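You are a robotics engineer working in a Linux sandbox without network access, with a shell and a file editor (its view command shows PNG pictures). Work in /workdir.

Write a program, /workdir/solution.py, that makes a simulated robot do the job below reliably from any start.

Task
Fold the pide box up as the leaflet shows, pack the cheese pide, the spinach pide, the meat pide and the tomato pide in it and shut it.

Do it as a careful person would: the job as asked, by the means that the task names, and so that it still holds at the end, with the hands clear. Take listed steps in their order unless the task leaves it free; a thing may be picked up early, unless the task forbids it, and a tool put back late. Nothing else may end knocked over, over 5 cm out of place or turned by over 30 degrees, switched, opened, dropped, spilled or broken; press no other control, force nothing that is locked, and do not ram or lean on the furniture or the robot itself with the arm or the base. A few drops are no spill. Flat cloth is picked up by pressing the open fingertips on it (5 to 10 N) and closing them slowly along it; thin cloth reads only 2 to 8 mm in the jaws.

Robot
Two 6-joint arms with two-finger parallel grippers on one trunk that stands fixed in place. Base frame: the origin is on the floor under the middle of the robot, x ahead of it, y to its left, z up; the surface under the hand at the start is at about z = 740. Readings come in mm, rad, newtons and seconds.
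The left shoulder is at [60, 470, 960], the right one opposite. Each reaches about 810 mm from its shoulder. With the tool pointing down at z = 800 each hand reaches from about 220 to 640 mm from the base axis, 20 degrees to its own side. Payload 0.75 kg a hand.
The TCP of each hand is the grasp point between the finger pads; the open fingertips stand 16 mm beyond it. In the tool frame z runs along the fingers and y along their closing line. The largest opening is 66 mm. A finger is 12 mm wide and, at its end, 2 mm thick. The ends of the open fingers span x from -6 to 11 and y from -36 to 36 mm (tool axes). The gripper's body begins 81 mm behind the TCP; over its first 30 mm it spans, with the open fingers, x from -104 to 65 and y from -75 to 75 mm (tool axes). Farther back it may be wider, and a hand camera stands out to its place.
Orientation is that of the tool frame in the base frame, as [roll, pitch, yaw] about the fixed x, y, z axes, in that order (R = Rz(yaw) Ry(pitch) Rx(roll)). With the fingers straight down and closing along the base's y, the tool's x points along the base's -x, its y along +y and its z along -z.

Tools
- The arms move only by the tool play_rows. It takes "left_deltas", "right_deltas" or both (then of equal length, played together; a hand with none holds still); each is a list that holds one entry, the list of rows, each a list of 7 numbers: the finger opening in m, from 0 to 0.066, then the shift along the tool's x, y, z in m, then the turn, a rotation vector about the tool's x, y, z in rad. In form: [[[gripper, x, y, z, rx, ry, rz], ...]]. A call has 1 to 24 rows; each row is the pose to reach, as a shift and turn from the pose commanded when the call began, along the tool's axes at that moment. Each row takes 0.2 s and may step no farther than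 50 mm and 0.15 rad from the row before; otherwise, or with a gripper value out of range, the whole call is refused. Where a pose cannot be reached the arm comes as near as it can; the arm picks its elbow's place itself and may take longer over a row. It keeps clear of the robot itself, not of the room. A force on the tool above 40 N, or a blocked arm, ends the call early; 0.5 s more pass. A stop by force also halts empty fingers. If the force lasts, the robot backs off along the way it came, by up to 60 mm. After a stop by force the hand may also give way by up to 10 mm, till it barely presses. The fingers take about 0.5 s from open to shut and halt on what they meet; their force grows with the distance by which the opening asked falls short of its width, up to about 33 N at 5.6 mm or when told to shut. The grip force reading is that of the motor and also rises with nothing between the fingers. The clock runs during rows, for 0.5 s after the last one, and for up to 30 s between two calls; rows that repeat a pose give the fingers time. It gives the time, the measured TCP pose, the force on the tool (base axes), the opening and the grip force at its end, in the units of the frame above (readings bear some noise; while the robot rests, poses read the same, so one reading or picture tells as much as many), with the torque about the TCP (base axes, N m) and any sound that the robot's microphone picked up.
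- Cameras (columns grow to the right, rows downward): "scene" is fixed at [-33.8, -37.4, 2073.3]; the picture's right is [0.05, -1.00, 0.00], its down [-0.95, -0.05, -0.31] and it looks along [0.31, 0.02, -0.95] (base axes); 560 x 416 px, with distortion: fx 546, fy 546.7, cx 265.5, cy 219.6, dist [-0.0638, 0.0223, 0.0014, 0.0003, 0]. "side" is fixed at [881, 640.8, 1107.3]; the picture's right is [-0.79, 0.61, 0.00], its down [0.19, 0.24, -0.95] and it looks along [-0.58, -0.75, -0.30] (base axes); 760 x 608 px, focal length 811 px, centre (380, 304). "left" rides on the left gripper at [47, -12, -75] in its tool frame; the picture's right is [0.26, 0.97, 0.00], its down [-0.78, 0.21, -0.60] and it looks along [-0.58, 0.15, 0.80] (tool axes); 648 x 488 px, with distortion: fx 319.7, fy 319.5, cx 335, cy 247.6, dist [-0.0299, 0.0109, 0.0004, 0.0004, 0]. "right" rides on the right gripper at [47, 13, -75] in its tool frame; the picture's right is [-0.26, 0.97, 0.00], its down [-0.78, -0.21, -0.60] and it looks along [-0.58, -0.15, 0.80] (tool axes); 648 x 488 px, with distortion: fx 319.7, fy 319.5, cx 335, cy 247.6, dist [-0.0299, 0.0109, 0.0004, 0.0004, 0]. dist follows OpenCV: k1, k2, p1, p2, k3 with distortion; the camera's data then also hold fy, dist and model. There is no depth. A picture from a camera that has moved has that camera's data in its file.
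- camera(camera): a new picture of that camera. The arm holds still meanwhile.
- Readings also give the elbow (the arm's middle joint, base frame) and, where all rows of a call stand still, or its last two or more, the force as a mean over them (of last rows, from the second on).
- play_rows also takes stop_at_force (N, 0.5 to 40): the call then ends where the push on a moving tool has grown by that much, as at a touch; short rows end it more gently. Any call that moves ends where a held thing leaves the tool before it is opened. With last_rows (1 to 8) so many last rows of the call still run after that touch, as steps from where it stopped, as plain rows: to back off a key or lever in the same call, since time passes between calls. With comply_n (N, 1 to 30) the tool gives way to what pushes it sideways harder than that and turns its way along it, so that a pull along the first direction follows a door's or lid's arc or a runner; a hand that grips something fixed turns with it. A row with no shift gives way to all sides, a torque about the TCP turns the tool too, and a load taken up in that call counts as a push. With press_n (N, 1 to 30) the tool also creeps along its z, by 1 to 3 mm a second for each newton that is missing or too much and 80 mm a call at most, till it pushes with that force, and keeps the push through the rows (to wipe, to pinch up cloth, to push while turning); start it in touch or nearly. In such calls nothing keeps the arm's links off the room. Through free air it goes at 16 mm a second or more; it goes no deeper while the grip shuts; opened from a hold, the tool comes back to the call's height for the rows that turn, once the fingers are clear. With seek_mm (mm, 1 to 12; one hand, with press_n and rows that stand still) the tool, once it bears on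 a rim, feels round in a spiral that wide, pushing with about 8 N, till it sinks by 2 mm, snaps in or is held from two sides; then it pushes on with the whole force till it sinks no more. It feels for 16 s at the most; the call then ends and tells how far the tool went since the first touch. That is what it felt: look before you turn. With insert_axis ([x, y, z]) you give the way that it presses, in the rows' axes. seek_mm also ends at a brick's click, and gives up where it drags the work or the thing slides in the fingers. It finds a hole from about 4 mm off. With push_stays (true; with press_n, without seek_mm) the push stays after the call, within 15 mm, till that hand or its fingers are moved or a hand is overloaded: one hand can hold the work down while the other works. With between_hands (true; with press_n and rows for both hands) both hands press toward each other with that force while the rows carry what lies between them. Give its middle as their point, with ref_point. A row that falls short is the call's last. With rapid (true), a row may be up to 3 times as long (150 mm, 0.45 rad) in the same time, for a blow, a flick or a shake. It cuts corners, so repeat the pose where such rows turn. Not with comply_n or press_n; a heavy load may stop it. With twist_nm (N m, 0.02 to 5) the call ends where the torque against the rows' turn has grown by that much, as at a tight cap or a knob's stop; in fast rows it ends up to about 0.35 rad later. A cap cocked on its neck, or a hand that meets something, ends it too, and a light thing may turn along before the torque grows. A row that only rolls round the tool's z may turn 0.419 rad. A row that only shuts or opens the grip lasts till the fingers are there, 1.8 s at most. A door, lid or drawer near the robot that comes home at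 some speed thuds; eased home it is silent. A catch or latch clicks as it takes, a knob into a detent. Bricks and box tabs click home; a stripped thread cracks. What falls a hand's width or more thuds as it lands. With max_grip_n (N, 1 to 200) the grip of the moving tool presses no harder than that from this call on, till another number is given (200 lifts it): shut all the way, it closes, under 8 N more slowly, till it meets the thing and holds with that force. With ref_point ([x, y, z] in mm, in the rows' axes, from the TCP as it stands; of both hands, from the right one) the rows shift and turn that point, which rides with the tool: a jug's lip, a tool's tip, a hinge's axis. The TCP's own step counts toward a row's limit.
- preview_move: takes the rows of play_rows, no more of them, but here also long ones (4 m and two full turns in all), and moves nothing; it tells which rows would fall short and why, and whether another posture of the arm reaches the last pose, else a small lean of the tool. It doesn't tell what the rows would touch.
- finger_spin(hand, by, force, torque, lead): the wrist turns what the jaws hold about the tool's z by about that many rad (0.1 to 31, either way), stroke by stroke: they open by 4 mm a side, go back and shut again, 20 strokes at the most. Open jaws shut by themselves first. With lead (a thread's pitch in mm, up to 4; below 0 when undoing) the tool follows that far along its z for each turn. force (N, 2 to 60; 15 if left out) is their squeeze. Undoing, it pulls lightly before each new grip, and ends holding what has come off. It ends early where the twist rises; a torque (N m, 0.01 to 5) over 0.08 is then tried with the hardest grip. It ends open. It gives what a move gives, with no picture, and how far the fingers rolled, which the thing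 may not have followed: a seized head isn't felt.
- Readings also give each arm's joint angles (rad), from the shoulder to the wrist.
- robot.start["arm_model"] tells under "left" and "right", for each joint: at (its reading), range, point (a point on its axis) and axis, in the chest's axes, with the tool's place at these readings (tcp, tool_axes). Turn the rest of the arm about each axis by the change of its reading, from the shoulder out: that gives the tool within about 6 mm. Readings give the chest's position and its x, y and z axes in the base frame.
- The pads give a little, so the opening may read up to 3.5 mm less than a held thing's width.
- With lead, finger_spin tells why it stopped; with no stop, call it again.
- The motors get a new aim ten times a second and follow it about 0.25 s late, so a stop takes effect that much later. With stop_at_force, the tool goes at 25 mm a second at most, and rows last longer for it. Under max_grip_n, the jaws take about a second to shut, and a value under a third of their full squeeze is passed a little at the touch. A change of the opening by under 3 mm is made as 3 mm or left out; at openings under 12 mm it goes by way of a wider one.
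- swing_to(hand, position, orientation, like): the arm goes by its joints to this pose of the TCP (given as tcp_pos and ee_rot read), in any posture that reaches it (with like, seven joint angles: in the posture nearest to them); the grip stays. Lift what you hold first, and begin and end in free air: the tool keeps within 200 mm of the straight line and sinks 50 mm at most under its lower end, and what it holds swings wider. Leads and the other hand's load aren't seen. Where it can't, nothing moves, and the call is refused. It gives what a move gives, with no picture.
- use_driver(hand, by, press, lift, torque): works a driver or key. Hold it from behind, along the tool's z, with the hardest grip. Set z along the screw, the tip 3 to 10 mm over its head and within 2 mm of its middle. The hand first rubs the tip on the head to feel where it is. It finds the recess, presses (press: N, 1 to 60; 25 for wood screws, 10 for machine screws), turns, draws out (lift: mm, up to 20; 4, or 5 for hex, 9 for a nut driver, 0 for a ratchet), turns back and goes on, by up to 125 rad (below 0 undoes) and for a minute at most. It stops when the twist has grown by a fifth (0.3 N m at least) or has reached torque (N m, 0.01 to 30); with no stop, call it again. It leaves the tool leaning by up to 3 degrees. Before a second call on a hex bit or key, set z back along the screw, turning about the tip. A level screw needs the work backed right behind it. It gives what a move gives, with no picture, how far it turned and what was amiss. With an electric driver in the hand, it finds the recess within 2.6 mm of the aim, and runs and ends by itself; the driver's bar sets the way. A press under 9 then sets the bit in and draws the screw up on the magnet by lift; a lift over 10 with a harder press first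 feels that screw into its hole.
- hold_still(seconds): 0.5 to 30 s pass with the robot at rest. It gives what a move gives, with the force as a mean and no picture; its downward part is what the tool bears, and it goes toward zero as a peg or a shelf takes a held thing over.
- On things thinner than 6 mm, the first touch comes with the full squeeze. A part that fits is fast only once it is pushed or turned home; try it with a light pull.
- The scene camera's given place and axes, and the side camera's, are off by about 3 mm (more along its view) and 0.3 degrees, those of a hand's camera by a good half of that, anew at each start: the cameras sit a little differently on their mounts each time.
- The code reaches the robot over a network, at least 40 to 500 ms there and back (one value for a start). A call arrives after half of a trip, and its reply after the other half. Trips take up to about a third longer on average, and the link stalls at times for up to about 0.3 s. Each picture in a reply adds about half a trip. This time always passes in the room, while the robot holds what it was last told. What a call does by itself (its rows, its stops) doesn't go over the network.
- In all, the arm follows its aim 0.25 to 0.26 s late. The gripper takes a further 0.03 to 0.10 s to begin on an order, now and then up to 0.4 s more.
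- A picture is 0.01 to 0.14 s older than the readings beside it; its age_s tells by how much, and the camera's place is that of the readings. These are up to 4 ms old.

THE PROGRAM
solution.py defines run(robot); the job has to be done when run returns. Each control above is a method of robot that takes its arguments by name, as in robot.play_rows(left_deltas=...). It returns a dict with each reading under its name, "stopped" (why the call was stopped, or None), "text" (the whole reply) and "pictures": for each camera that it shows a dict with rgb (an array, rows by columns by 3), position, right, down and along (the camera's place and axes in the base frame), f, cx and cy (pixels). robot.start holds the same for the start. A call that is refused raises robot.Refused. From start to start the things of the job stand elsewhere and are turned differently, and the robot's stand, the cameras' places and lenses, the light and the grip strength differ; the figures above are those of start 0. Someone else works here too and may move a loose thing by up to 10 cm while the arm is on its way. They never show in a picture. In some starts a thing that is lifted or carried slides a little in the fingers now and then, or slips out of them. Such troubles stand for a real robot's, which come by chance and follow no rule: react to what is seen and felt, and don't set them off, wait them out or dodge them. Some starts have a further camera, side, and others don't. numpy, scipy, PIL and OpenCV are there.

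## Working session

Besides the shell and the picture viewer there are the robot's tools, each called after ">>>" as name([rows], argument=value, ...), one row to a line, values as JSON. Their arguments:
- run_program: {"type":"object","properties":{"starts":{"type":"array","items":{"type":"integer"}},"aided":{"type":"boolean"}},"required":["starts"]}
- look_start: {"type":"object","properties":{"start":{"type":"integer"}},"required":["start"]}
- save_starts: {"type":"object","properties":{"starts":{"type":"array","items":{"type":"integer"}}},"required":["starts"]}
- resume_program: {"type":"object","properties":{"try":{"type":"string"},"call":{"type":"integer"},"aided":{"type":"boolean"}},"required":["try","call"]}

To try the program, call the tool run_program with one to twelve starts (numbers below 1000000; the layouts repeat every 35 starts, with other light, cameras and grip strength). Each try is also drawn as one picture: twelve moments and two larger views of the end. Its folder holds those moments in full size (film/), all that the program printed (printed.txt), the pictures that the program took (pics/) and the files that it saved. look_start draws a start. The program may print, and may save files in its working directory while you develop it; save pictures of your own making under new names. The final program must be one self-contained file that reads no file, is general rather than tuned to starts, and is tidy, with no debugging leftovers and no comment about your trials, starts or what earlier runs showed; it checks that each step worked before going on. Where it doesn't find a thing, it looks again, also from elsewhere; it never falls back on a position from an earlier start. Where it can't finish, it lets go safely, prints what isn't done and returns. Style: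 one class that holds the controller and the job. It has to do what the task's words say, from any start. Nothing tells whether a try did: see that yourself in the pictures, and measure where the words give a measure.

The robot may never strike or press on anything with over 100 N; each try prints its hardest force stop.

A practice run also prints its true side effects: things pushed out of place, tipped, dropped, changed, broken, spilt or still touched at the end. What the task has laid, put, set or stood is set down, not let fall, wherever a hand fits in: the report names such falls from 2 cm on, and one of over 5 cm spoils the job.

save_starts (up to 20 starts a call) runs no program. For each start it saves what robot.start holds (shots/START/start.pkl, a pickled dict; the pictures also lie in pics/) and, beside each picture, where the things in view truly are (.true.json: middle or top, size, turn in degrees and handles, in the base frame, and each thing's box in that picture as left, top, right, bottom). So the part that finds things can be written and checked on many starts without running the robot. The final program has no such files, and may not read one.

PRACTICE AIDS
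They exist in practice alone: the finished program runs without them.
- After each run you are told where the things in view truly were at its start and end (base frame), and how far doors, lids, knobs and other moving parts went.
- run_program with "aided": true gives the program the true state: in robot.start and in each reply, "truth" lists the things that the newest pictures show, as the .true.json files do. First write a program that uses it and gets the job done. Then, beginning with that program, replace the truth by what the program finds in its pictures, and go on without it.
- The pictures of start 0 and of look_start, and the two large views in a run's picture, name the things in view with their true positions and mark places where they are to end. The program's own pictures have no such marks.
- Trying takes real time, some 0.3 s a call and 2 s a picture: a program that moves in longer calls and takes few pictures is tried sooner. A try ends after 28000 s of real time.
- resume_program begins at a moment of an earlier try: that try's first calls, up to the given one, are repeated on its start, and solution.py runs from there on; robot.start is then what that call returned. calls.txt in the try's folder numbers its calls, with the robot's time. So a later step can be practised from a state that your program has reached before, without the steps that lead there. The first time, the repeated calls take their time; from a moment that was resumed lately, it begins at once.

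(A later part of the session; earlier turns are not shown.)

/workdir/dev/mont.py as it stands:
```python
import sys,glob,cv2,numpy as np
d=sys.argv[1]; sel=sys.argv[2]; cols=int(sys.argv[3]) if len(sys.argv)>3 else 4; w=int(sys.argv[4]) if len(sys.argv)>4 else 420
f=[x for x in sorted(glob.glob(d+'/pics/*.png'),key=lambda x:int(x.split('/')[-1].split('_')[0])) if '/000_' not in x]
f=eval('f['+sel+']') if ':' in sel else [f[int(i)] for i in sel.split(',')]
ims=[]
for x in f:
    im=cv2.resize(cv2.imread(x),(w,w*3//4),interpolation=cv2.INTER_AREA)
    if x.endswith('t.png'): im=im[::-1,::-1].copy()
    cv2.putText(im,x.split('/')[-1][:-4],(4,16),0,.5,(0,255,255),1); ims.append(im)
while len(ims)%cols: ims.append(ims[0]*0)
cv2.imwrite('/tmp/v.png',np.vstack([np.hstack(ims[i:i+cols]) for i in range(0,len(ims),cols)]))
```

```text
truly, at the start (base frame, mm): pide box middle [364.0, -15.0, 741.0], turned 22.0 degrees; cheese pide middle [626.0, 228.0, 763.0], turned -88.0 degrees; pide box inside top [363.0, -13.0, 743.0], turned 22.0 degrees; spinach pide middle [625.0, 74.0, 762.0], turned -93.0 degrees; meat pide middle [623.0, -80.0, 762.0], turned -89.0 degrees; tomato pide middle [622.0, -234.0, 763.0], turned -94.0 degrees; pide box right lid wing middle [398.0, 236.0, 741.0], turned to 0.0 degrees (shut 90.0, open 0.0); pide box lid middle [283.0, 186.0, 741.0], turned to -0.0 degrees (shut 90.0, open 0.0); pide box right back ear middle [448.0, 138.0, 741.0], turned to 0.0 degrees (shut 90.0, open 0.0); pide box back wall middle [322.0, 88.0, 741.0], turned to -0.0 degrees (shut 90.0, open 0.0); pide box lid flap middle [245.0, 280.0, 741.0], turned to 0.0 degrees (shut 90.0, open 0.0); pide box inner wall middle [426.0, -168.0, 741.0], turned to -0.0 degrees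 (shut 90.0, open 0.0); pide box wall top middle [416.0, -143.0, 741.0], turned to -0.0 degrees (shut 90.0, open 0.0); pide box front wall middle [405.0, -117.0, 741.0], turned to -0.0 degrees (shut 90.0, open 0.0); pide box left front ear middle [280.0, -170.0, 741.0], turned to -0.0 degrees (shut 90.0, open 0.0); pide box right side middle [490.0, 36.0, 741.0], turned to 0.0 degrees (shut 90.0, open 0.0)
truly, at the end (base frame, mm): pide box middle [323.0, -15.0, 741.0], turned -2.0 degrees; cheese pide middle [397.0, -11.0, 754.0], turned -93.0 degrees; pide box inside top [323.0, -13.0, 743.0], turned -2.0 degrees; spinach pide middle [250.0, -4.0, 753.0], turned -92.0 degrees; meat pide middle [355.0, -12.0, 753.0], turned -91.0 degrees; tomato pide middle [302.0, -14.0, 754.0], turned -93.0 degrees; mosaic lamp shade middle [470.0, 650.0, 799.0], turned -90.0 degrees; pide box wall top middle [321.0, -98.0, 790.0], turned to 83.3 degrees (shut 90.0, open 0.0); pide box front wall middle [321.0, -101.0, 766.0], turned to 89.5 degrees (shut 90.0, open 0.0); pide box left front ear middle [239.0, -96.0, 765.0], turned to 89.6 degrees (shut 90.0, open 0.0); pide box inner wall middle [321.0, -94.0, 767.0], turned to 95.8 degrees (shut 90.0, open 0.0); pide box lid flap middle [321.0, -90.0, 763.0], turned to 84.9 degrees (shut 90.0, open 0.0); pide box right front ear middle [403.0, -100.0, 765.0], turned to 89.6 degrees (shut 90.0, open 0.0); brass shade ring middle [400.0, 770.0, 747.0], turned -90.0 degrees; pide box lid middle [324.0, -7.0, 786.0], turned to 94.8 degrees (shut 90.0, open 0.0); pide box left back ear middle [242.0, 71.0, 765.0], turned to 89.5 degrees (shut 90.0, open 0.0)
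truly, parts that move: pide box right lid wing turns from 90 (shut) to 0 (open) degrees: 0 at the start, 0 to 172 on the way, 90.6 at the end; pide box lid turns from 90 (shut) to 0 (open) degrees: -0 at the start, -0.7 to 94.8 on the way, 94.8 at the end; pide box right back ear turns from 90 (shut) to 0 (open) degrees: 0 at the start, -21.3 to 148 on the way, 89.5 at the end; pide box back wall turns from 90 (shut) to 0 (open) degrees: -0 at the start, -1.1 to 90.6 on the way, 87.5 at the end; pide box lid flap turns from 90 (shut) to 0 (open) degrees: 0 at the start, -14.6 to 108.4 on the way, 84.9 at the end; pide box inner wall turns from 90 (shut) to 0 (open) degrees: -0 at the start, -0 to 124.1 on the way, 95.8 at the end; pide box wall top turns from 90 (shut) to 0 (open) degrees: -0 at the start, -0.8 to 88.5 on the way, 83.3 at the end; pide box front wall turns from 90 (shut) to 0 (open) degrees: -0 at the start, -0.3 to 92.7 on the way, 89.5 at the end
Could not fold and lock the front wall: stopped in row 3 (right hand): the force on the tool passed its limit at 41 N (the readings are from after the stop); the commanded pose is now the measured one
Could not fold and lock the front wall: stopped in row 4 (right hand): the force on the tool passed its limit at 41 N (the readings are from after the stop); the commanded pose is now the measured one
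The box is folded, packed and shut.

start 85: the program ran to its end; ended at 939 s after 470 calls; force stops 0; side effects: none; picture: runs/085_start85/film.png
truly, at the start (base frame, mm): pide box middle [290.0, -111.0, 741.0], turned -4.0 degrees; cheese pide middle [525.0, 196.0, 763.0], turned -86.0 degrees; pide box inside top [290.0, -109.0, 743.0], turned -4.0 degrees; spinach pide middle [527.0, 42.0, 762.0], turned -91.0 degrees; meat pide middle [529.0, -112.0, 762.0], turned -87.0 degrees; tomato pide middle [531.0, -266.0, 763.0], turned -92.0 degrees; pide box lid middle [305.0, 105.0, 741.0], turned to 0.0 degrees (shut 90.0, open 0.0); pide box back wall middle [297.0, 0.0, 741.0], turned to -0.0 degrees (shut 90.0, open 0.0); pide box right lid wing middle [430.0, 99.0, 741.0], turned to 0.0 degrees (shut 90.0, open 0.0); pide box right back ear middle [432.0, -10.0, 741.0], turned to 0.0 degrees (shut 90.0, open 0.0); pide box lid flap middle [312.0, 206.0, 741.0], turned to 0.0 degrees (shut 90.0, open 0.0); pide box right front ear middle [417.0, -232.0, 741.0], turned to -0.0 degrees (shut 90.0, open 0.0); pide box left lid wing middle [179.0, 117.0, 741.0], turned to 0.0 degrees (shut 90.0, open 0.0); pide box wall top middle [280.0, -249.0, 741.0], turned to -0.0 degrees (shut 90.0, open 0.0); pide box front wall middle [282.0, -221.0, 741.0], turned to -0.0 degrees (shut 90.0, open 0.0); pide box inner wall middle [278.0, -275.0, 741.0], turned to -0.0 degrees (shut 90.0, open 0.0)
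truly, at the end (base frame, mm): pide box middle [335.0, -8.0, 741.0], turned 2.0 degrees; cheese pide middle [408.0, -2.0, 754.0], turned -91.0 degrees; pide box inside top [335.0, -6.0, 743.0], turned 2.0 degrees; spinach pide middle [263.0, -6.0, 753.0], turned -89.0 degrees; meat pide middle [366.0, -2.0, 753.0], turned -88.0 degrees; tomato pide middle [316.0, -7.0, 754.0], turned -89.0 degrees; mosaic lamp shade middle [370.0, 650.0, 799.0], turned -90.0 degrees; pide box wall top middle [338.0, -92.0, 790.0], turned to 85.4 degrees (shut 90.0, open 0.0); pide box front wall middle [338.0, -95.0, 766.0], turned to 89.4 degrees (shut 90.0, open 0.0); pide box inner wall middle [338.0, -88.0, 767.0], turned to 93.8 degrees (shut 90.0, open 0.0); pide box lid flap middle [338.0, -83.0, 763.0], turned to 84.8 degrees (shut 90.0, open 0.0); pide box right front ear middle [420.0, -89.0, 765.0], turned to 89.6 degrees (shut 90.0, open 0.0); brass shade ring middle [300.0, 770.0, 747.0], turned -90.0 degrees; pide box back wall middle [333.0, 80.0, 766.0], turned to 87.5 degrees (shut 90.0, open 0.0); pide box left side middle [224.0, -11.0, 766.0], turned to 91.2 degrees (shut 90.0, open 0.0); pide box left lid wing middle [229.0, -7.0, 767.0], turned to 92.0 degrees (shut 90.0, open 0.0)
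truly, parts that move: pide box lid turns from 90 (shut) to 0 (open) degrees: 0 at the start, -1.3 to 94.8 on the way, 94.8 at the end; pide box back wall turns from 90 (shut) to 0 (open) degrees: -0 at the start, -0.6 to 90.6 on the way, 87.5 at the end; pide box right lid wing turns from 90 (shut) to 0 (open) degrees: 0 at the start, 0 to 172 on the way, 92.4 at the end; pide box right back ear turns from 90 (shut) to 0 (open) degrees: 0 at the start, -21.8 to 150.7 on the way, 89.5 at the end; pide box lid flap turns from 90 (shut) to 0 (open) degrees: 0 at the start, -18.8 to 108.9 on the way, 84.8 at the end; pide box right front ear turns from 90 (shut) to 0 (open) degrees: -0 at the start, -22 to 154.6 on the way, 89.6 at the end; pide box left lid wing turns from 90 (shut) to 0 (open) degrees: 0 at the start, 0 to 172 on the way, 92 at the end; pide box wall top turns from 90 (shut) to 0 (open) degrees: -0 at the start, -0.4 to 89.9 on the way, 85.4 at the end
Could not fold and lock the front wall: the tabs have not clicked
The box is folded, packed and shut.

start 86: the program ran to its end; ended at 933 s after 476 calls; force stops 0; side effects: none; picture: runs/085_start86/film.png
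truly, at the start (base frame, mm): pide box middle [366.0, 52.0, 741.0], turned 32.0 degrees; cheese pide middle [633.0, -234.0, 763.0], turned 94.0 degrees; pide box inside top [365.0, 54.0, 743.0], turned 32.0 degrees; spinach pide middle [632.0, -80.0, 762.0], turned 89.0 degrees; meat pide middle [630.0, 74.0, 762.0], turned 93.0 degrees; tomato pide middle [629.0, 228.0, 763.0], turned 88.0 degrees; pide box right back ear middle [422.0, 218.0, 741.0], turned to 0.0 degrees (shut 90.0, open 0.0); pide box back wall middle [307.0, 146.0, 741.0], turned to -0.0 degrees (shut 90.0, open 0.0); pide box right side middle [481.0, 125.0, 741.0], turned to 0.0 degrees (shut 90.0, open 0.0); pide box left front ear middle [311.0, -115.0, 741.0], turned to 0.0 degrees (shut 90.0, open 0.0); pide box inner wall middle [454.0, -87.0, 741.0], turned to -0.0 degrees (shut 90.0, open 0.0); pide box wall top middle [440.0, -65.0, 741.0], turned to -0.0 degrees (shut 90.0, open 0.0); pide box right lid wing middle [355.0, 305.0, 741.0], turned to 0.0 degrees (shut 90.0, open 0.0); pide box lid middle [251.0, 235.0, 741.0], turned to 0.0 degrees (shut 90.0, open 0.0); pide box front wall middle [425.0, -41.0, 741.0], turned to -0.0 degrees (shut 90.0, open 0.0); pide box right front ear middle [541.0, 29.0, 741.0], turned to -0.0 degrees (shut 90.0, open 0.0)
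truly, at the end (base frame, mm): pide box middle [310.0, -155.0, 741.0], turned 8.0 degrees; cheese pide middle [383.0, -142.0, 754.0], turned 98.0 degrees; pide box inside top [309.0, -153.0, 743.0], turned 8.0 degrees; spinach pide middle [237.0, -159.0, 753.0], turned 99.0 degrees; meat pide middle [340.0, -137.0, 753.0], turned 97.0 degrees; tomato pide middle [634.0, 221.0, 763.0], turned 89.0 degrees; pide box wall top middle [321.0, -237.0, 790.0], turned to 87.0 degrees (shut 90.0, open 0.0); pide box left front ear middle [241.0, -249.0, 765.0], turned to 89.6 degrees (shut 90.0, open 0.0); pide box front wall middle [322.0, -241.0, 766.0], turned to 89.4 degrees (shut 90.0, open 0.0); pide box inner wall middle [321.0, -233.0, 766.0], turned to 92.1 degrees (shut 90.0, open 0.0); pide box right front ear middle [402.0, -226.0, 765.0], turned to 89.6 degrees (shut 90.0, open 0.0); pide box left side middle [200.0, -170.0, 766.0], turned to 91.5 degrees (shut 90.0, open 0.0); pide box right side middle [419.0, -139.0, 766.0], turned to 91.1 degrees (shut 90.0, open 0.0); pide box lid flap middle [274.0, 94.0, 892.0], turned to 55.2 degrees (shut 90.0, open 0.0); pide box left back ear middle [215.0, -84.0, 765.0], turned to 89.8 degrees (shut 90.0, open 0.0); pide box back wall middle [295.0, -50.0, 757.0], turned to 38.7 degrees (shut 90.0, open 0.0)
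truly, parts that move: pide box right back ear turns from 90 (shut) to 0 (open) degrees: 0 at the start, -22.2 to 146.7 on the way, 87.3 at the end; pide box back wall turns from 90 (shut) to 0 (open) degrees: -0 at the start, -1.1 to 90.5 on the way, 38.7 at the end; pide box right side turns from 90 (shut) to 0 (open) degrees: 0 at the start, 0 to 144 on the way, 91.1 at the end; pide box left front ear turns from 90 (shut) to 0 (open) degrees: 0 at the start, -22.7 to 156.7 on the way, 89.6 at the end; pide box inner wall turns from 90 (shut) to 0 (open) degrees: -0 at the start, -0.1 to 123.4 on the way, 92.1 at the end; pide box wall top turns from 90 (shut) to 0 (open) degrees: -0 at the start, -0.4 to 90.3 on the way, 87 at the end; pide box right lid wing turns from 90 (shut) to 0 (open) degrees: 0 at the start, 0 to 172 on the way, 93.1 at the end; pide box lid turns from 90 (shut) to 0 (open) degrees: 0 at the start, -0.6 to 14.1 on the way, -0.4 at the end
Could not pack the tomato pide: stopped in row 8 (left hand): the arm was blocked (hand on something outside); the commanded pose is now the measured one
Could not pack the tomato pide: the tray does not show
Could not pack the tomato pide: the tray does not show
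Could not pack the tomato pide: the tray does not show
Not done: pack the tomato pide; shut the lid
```

```bash
cd /workdir && cp solution.py dev2/final_085.py && for f in geo eyes arms job; do cp dev2/$f.py dev2/${f}_v7.py; done; ls runs/085_start86 runs/085_start86/film; ls runs/085_start86/pics | tail -40; tail -75 runs/085_start86/calls.txt | cut -c1-260
```

```text
runs/085_start86:
calls.txt
film
film.png
pics
printed.txt
solution.py

runs/085_start86/film:
00_0s.png
01_72s.png
02_197s.png
03_514s.png
04_609s.png
05_698s.png
06_754s.png
07_805s.png
08_865s.png
09_890s.png
10_912s.png
11_933s.png
449_left.json
449_left.png
451_left.json
451_left.png
453_left.json
453_left.png
471_scene.json
471_scene.png
472_scene.json
472_scene.png
474_scene.json
474_scene.png
476_scene.json
476_scene.png
477_right.json
477_right.png
484_scene.json
484_scene.png
485_scene.json
485_scene.png
487_scene.json
487_scene.png
489_scene.json
489_scene.png
490_right.json
490_right.png
497_scene.json
497_scene.png
498_scene.json
498_scene.png
500_scene.json
500_scene.png
502_scene.json
502_scene.png
503_right.json
503_right.png
510_scene.json
510_scene.png
511_scene.json
511_scene.png
402 803.1 s play_rows
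403 804.6 s play_rows
404 804.9 s camera
405 807.1 s camera
406 810.5 s play_rows
407 810.7 s camera
408 816.0 s play_rows
409 816.2 s camera
410 818.5 s camera
411 821.8 s play_rows
412 822.0 s camera
413 826.0 s play_rows
414 826.2 s camera
415 827.5 s play_rows
416 827.7 s camera
417 829.2 s play_rows
418 829.4 s camera
419 830.7 s play_rows
420 831.8 s play_rows
421 834.7 s play_rows
422 836.9 s play_rows
423 839.2 s play_rows
424 841.5 s play_rows
425 843.7 s play_rows
426 847.1 s play_rows
427 850.2 s play_rows
428 852.1 s play_rows
429 855.3 s play_rows
430 856.4 s play_rows
431 857.5 s play_rows
432 858.9 s play_rows
433 860.2 s play_rows
434 861.7 s play_rows
435 865.3 s play_rows
436 865.5 s camera
437 867.9 s camera
438 869.0 s play_rows
439 869.2 s camera
440 874.4 s play_rows
441 874.6 s camera
442 877.2 s camera
443 878.6 s play_rows
444 879.7 s play_rows
445 880.8 s play_rows
446 882.1 s play_rows
447 883.5 s play_rows
448 886.4 s play_rows
449 886.6 s camera
450 889.0 s camera
451 890.1 s play_rows
452 890.4 s camera
453 895.9 s play_rows
454 896.1 s camera
455 898.6 s camera
456 900.0 s play_rows
457 901.1 s play_rows
458 902.4 s play_rows
459 903.7 s play_rows
460 904.8 s play_rows
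461 907.8 s play_rows
462 908.0 s camera
463 910.6 s camera
464 911.7 s play_rows
465 911.9 s camera
466 917.4 s play_rows
467 917.6 s camera
468 920.1 s camera
469 921.7 s play_rows
470 922.9 s play_rows
471 924.2 s play_rows
472 925.5 s play_rows
473 926.7 s play_rows
474 929.6 s play_rows
475 929.9 s camera
476 932.5 s camera
```

View /workdir/runs/085_start86/film.png

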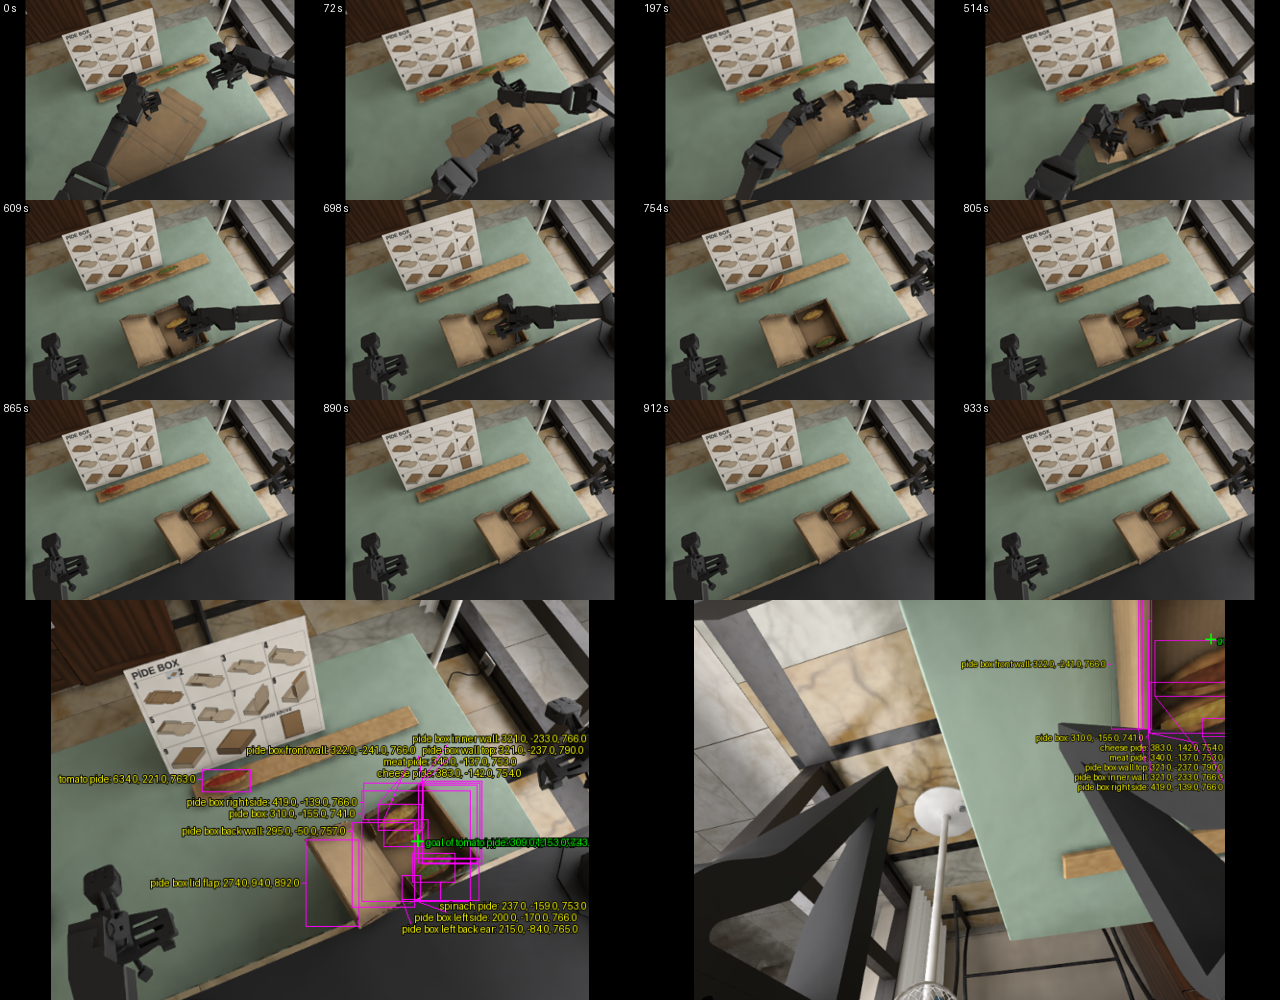

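```bash
cd /workdir/runs/085_start86 && cat printed.txt; ls pics | grep png | tail -32 | tr '\n' ' '; cat ../../dev2/mont.py; cat ../../dev2/arms.py
```

```text
Could not pack the tomato pide: stopped in row 8 (left hand): the arm was blocked (hand on something outside); the commanded pose is now the measured one
Could not pack the tomato pide: the tray does not show
Could not pack the tomato pide: the tray does not show
Could not pack the tomato pide: the tray does not show
Not done: pack the tomato pide; shut the lid
414_left.png 416_left.png 425_scene.png 431_scene.png 432_right.png 434_scene.png 439_scene.png 440_right.png 442_scene.png 444_scene.png 445_right.png 447_scene.png 449_left.png 451_left.png 453_left.png 471_scene.png 472_scene.png 474_scene.png 476_scene.png 477_right.png 484_scene.png 485_scene.png 487_scene.png 489_scene.png 490_right.png 497_scene.png 498_scene.png 500_scene.png 502_scene.png 503_right.png 510_scene.png 511_scene.png import sys,glob,cv2,numpy as np
d=sys.argv[1]; ns=sys.argv[2].split(','); cols=int(sys.argv[3]) if len(sys.argv)>3 else 3; w=int(sys.argv[4]) if len(sys.argv)>4 else 520
ims=[]
for n in ns:
    f=glob.glob(f'{d}/fit_{int(n):03d}_*.jpg') or [x for x in glob.glob(f'{d}/pics/*.png') if int(x.split('/')[-1].split('_')[0])==int(n)]
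    for x in f[:1]:
        im=cv2.resize(cv2.imread(x),(w,w*3//4),interpolation=cv2.INTER_AREA)
        if x[:-4].endswith('t'): im=im[::-1,::-1].copy()
        cv2.putText(im,x.split('/')[-1][:-4],(4,16),0,.5,(0,255,255),1); ims.append(im)
while len(ims)%cols: ims.append(ims[0]*0)
cv2.imwrite('/tmp/v.png',np.vstack([np.hstack(ims[i:i+cols]) for i in range(0,len(ims),cols)]))
from geo import *


class Arms:
    def start_arms(self):
        self.command = {hand: self.read_pose(hand) for hand in HANDS}
        self.aim = {hand: self.joints(hand) for hand in HANDS}
        self.asked = {hand: self.opening(hand) for hand in HANDS}
        self.load, self.trend, self.rubbing = ({hand: np.zeros(6) for hand in HANDS} for _ in range(3))
        self.clicked = False
        self.trim = {hand: np.zeros(12) for hand in HANDS}
        self.trim_doubt = {hand: np.diag((vec(6, 6, 6, 10, 10, 5, 1, 5, 4, 2, 2, 1, 1, 3, 2, 1, 1, 1) / 1000) ** 2)
                           for hand in HANDS}

    def read_pose(self, hand):
        return vec(*self.reply[hand + '_tcp_pos']), Rotation.from_euler('xyz', self.reply[hand + '_ee_rot']).as_matrix()

    def joints(self, hand):
        q = np.array(self.reply[hand + '_joint angles'])[[0, 1, 3, 4, 5, 6]] * JOINT_SIGN[hand]
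        return (q + nudged(hand, q, *self.read_pose(hand))) / 2

    def opening(self, hand):
        return self.reply[hand + '_finger_gap']

    def pose(self, hand):
        return forward(hand, self.joints(hand) + self.error(hand))

    def goal(self, hand):
        return forward(hand, self.aim[hand] + self.error(hand))

    def force(self, hand):
        """The force on the fingers in the box's frame, with the joints' friction taken out."""
        slope = jacobian(hand, self.joints(hand))
        torques = slope.T @ np.r_[self.reply[hand + '_wrist_force'], self.reply[hand + '_torque']] + FRICTION * self.rubbing[hand]
        weight = 1 / (0.4 * FRICTION + 0.1)
        return np.linalg.lstsq(slope[:3].T * weight[:, None], torques * weight, rcond=None)[0] @ self.box_frame()[1]

    def fingertip(self, hand, finger=0):
        """Where a fingertip, or the middle between the two, is in the box's frame."""
        (position, tool), (origin, axes) = self.pose(hand), self.box_frame()
        return (position + tool @ (TIP + vec(0, finger * self.opening(hand) / 2, 0)) - origin) @ axes

    def waypoint(self, tip, tool, opening, finger=0, push=(0, 0, 0)):
        """The pose, opening and load that put a fingertip, or the middle between the two, at a point of the box's frame."""
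        origin, axes = self.box_frame()
        tool, force = axes @ tool, axes @ vec(*push)
        arm = tool @ (TIP + vec(0, finger * opening / 2, 0))
        return origin + axes @ vec(*tip) - arm, tool, opening, np.r_[force, np.cross(arm, force) / 1000]

    def line(self, hand, waypoints, pace=35, spin=7):
        """A path of straight pieces, with at most pace mm and spin degrees to a row."""
        path, last = [], (*self.goal(hand), self.asked[hand], self.load[hand])
        for waypoint in waypoints:
            shift, swing = waypoint[0] - last[0], rotvec(last[1].T @ waypoint[1])
            size = max(np.linalg.norm(shift) / pace, np.degrees(np.linalg.norm(swing)) / spin,
                       np.linalg.norm(waypoint[3] - last[3]) / 6, 0.5)
            for t in steps(0, 1, 1 / size):
                q = inverse(hand, last[0] + t * shift, last[1] @ turn(t * swing)) - self.error(hand)
                path.append((q, last[2] + t * (waypoint[2] - last[2]), last[3] + t * (waypoint[3] - last[3])))
            last = waypoint
        return path

    def arc(self, hand, waypoint):
        """A path through free air that is straight in the joints."""
        first, last = self.aim[hand], inverse(hand, *waypoint[:2]) - self.error(hand)
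        size = max(np.linalg.norm(waypoint[0] - self.goal(hand)[0]) / 40, np.abs(last - first).max() / 0.125, 0.5)
        return [(first + t * (last - first), waypoint[2], NO_LOAD) for t in steps(0, 1, 1 / size)]

    def commands(self, hand, path):
        """The poses to command for a path, allowing for sag, friction and load, and kept to what the arm can do."""
        poses, self.trend[hand] = [], np.zeros(6)
        for q, opening, load in path:
            give = jacobian(hand, q).T @ load / STIFFNESS
            step = np.clip((q - self.aim[hand]) / 0.0015, -1, 1)
            if step.any() or not self.trend[hand].any():
                self.trend[hand] = step + (1 - np.abs(step)) * np.clip(give / 0.008, -1, 1)
            self.aim[hand], self.asked[hand], self.load[hand] = q, opening, load
            sag, band = slack(hand, q)
            wanted = q + give - sag - self.trim[hand][:6] + (band + self.trim[hand][6:]) * self.trend[hand]
            self.check(hand, wanted, opening)  #dev
            allowed = np.clip(inverse(hand, *off_stand(*forward(hand, wanted), opening), STRAIGHTEST), -JOINT_LIMITS, JOINT_LIMITS)
            poses.append((*forward(hand, allowed), opening))
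        self.aim[hand] = self.aim[hand] + allowed - wanted
        if np.abs(allowed - wanted).max() > 0.004: self.note('   kept within limits', hand, (allowed - wanted) * 1000)  #dev
        return poses

    def play(self, paths, free=False, rest=0, carrying=False, **options):
        """Plays the hands' paths together; free ones touch nothing. False if what was being carried is lost.

        The robot also stops when card passes out from between the jaws; the paths then go on."""
        length = max(map(len, paths.values())) + rest
        poses = {hand: self.commands(hand, path + path[-1:] * (length - len(path))) for hand, path in paths.items()}
        before = {hand: self.joints(hand) for hand in paths}
        rows, restarts = [{hand: poses[hand][i] for hand in paths} for i in range(length)], 0
        while rows:
            rows = self.within_limits(rows)
            count = -(-len(rows) // -(-len(rows) // 24))
            stopped = self.send(rows[:count], options)
            if stopped and 'left the tool' in stopped and not carrying and restarts < 5:
                count, restarts = int(re.search(r'\d+|$', stopped)[0] or count) - 1, restarts + 1
            elif stopped:
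                for hand in paths:
                    self.aim[hand], self.load[hand] = self.joints(hand), NO_LOAD
                self.require(carrying and 'left the tool' in stopped, stopped)
                return False
            rows = rows[count:]
        for hand in paths:
            moved = np.abs(self.joints(hand) - before[hand])
            kept = self.rubbing[hand] * (self.rubbing[hand] * self.trend[hand] > 0)
            self.rubbing[hand] = np.where(moved > 0.002, self.trend[hand], kept)
            self.log_move(hand, moved, free)  #dev
            if 'out of reach' in self.reply['text']:
                self.aim[hand] = self.joints(hand)
            elif free:
                self.learn(hand, moved)
        return True

    def within_limits(self, targets):
        """Rows that lead through these poses in steps that the robot accepts."""
        rows, last = [], self.command
        for target in targets:
            moves = {hand: (pose[0] - last[hand][0], rotvec(last[hand][1].T @ pose[1])) for hand, pose in target.items()}
            size = max(max(np.linalg.norm(shift) / 49, np.linalg.norm(swing) / 0.147, 0.5) for shift, swing in moves.values())
            rows += [{hand: (last[hand][0] + t * shift, last[hand][1] @ turn(t * swing), target[hand][2])
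                      for hand, (shift, swing) in moves.items()} for t in steps(0, 1, 1 / size)]
            last = target
        return rows

    def send(self, rows, options):
        """One call of play_rows. Gives the reason if it ended early."""
        deltas = {}
        for hand in rows[0]:
            position, tool = self.command[hand]
            deltas[hand + '_deltas'] = [[[float(np.clip(row[hand][2], 0, 66)) / 1000, *(row[hand][0] - position) @ tool / 1000,
                                          *rotvec(tool.T @ row[hand][1])] for row in rows]]
            self.command[hand] = rows[-1][hand][:2]
            spread = np.eye(18)
            spread[:3, 3:6] = np.cross(np.eye(3), self.command[hand][0] - position).T / 1000
            self.trim_doubt[hand] = spread @ self.trim_doubt[hand] @ spread.T
        self.hear(self.robot.play_rows(**deltas, **options))
        stopped = self.reply['stopped']
        if stopped or 'out of reach' in self.reply['text']:
            self.note('   RESET', stopped or [l for l in self.reply['text'].split('\n') if 'out of reach' in l])  #dev
            for hand in HANDS if stopped else rows[0]:
                self.command[hand] = self.read_pose(hand)
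                self.trim_doubt[hand][:6, :6] += LOST_COMMAND / 25
            for hand in set(HANDS) - set(rows[0]):
                if stopped and self.load[hand].any():
                    self.play({hand: [(self.aim[hand], self.asked[hand], self.load[hand])]})
        return stopped

    def hear(self, reply):
        self.reply = reply
        self.clicked = self.clicked or 'click' in reply['text']
        self.log_call()  #dev

    def learn(self, hand, moved):
        """Corrects the record of the commanded pose, and the sag and friction, from where a free move ended."""
        q, doubt = self.joints(hand), self.trim_doubt[hand]
        miss = q - self.aim[hand]
        doubt[6:12, 6:12] += np.diag(vec(0.5, 2, 2, 0.5, 1, 0.5) / 1000) ** 2 * min(1, moved[:3].max() / 0.3)
        slope = np.c_[np.linalg.pinv(jacobian(hand, q), 0.01), np.eye(6), -np.diag(self.trend[hand])]
        sliding = (moved > 0.004) & (np.abs(self.trend[hand]) > 0.99)
        noise = np.diag(np.where(sliding, vec(1.5, 1.5, 2, 3, 2.5, 3), vec(4, 15, 10, 5, 6, 5)) / 1000) ** 2
        idle = vec(0, 0, 0, 1, 0, -np.cos(q[4])) * 0.004 / (np.sin(q[4]) ** 2 + 0.02)
        noise += np.outer(idle, idle)
        if miss @ np.linalg.solve(slope @ doubt @ slope.T + noise, miss) > 30:
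            doubt[:6, :6] += LOST_COMMAND
            self.note('   lost command', hand, miss * 1000)  #dev
        gain = doubt @ slope.T @ np.linalg.inv(slope @ doubt @ slope.T + noise)
        change, (position, tool) = gain @ miss, self.command[hand]
        self.trim_doubt[hand] = doubt - gain @ slope @ doubt
        self.command[hand] = position + change[:3] * 1000, turn(change[3:6]) @ tool
        self.trim[hand] = self.trim[hand] + change[6:]

    def move(self, hand, waypoints, pace=35, spin=7, **options):
        return self.play({hand: self.line(hand, waypoints, pace, spin)}, **options)

    def wait(self, seconds):
        self.hear(self.robot.hold_still(seconds=seconds))

    def wait_until(self, condition, seconds):
        for _ in range(seconds // 3):
            if not condition():
                self.wait(3)

    def fly(self, hand, waypoint):
        return self.play({hand: self.arc(hand, waypoint)}, free=True)

    def settle(self, hand, waypoint):
        """Goes to a waypoint through free air, and once more if the hand is not quite there."""
        self.move(hand, [waypoint], 15, free=True)
        for _ in range(2):
            self.note('      settle', hand, self.pose(hand)[0] - waypoint[0])  #dev
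            if np.linalg.norm(self.pose(hand)[0] - waypoint[0]) < 1.3:
                break
            self.aim[hand] = self.joints(hand)
            self.move(hand, [waypoint], free=True)

    def withdrawal(self, hand, height, opening=None):
        """A path that takes the load off a hand and then raises it."""
        position, tool = self.goal(hand)
        if self.load[hand].any():
            position = self.pose(hand)[0]
        rises = [(rise, self.asked[hand]) for rise in (0, min(12, height), min(24, height))]
        return self.line(hand, [(position + rise * UP, tool, opening, NO_LOAD)
                                for rise, opening in rises + [(height, self.asked[hand] if opening is None else opening)]])

    def lift(self, hand, height, opening=None):
        self.play({hand: self.withdrawal(hand, height, opening)}, free=height > 30)
```

```bash
cd /workdir && python dev2/mont.py runs/085_start86 445,447,449,451,453,471 3 520
```

```text
(no output)
```

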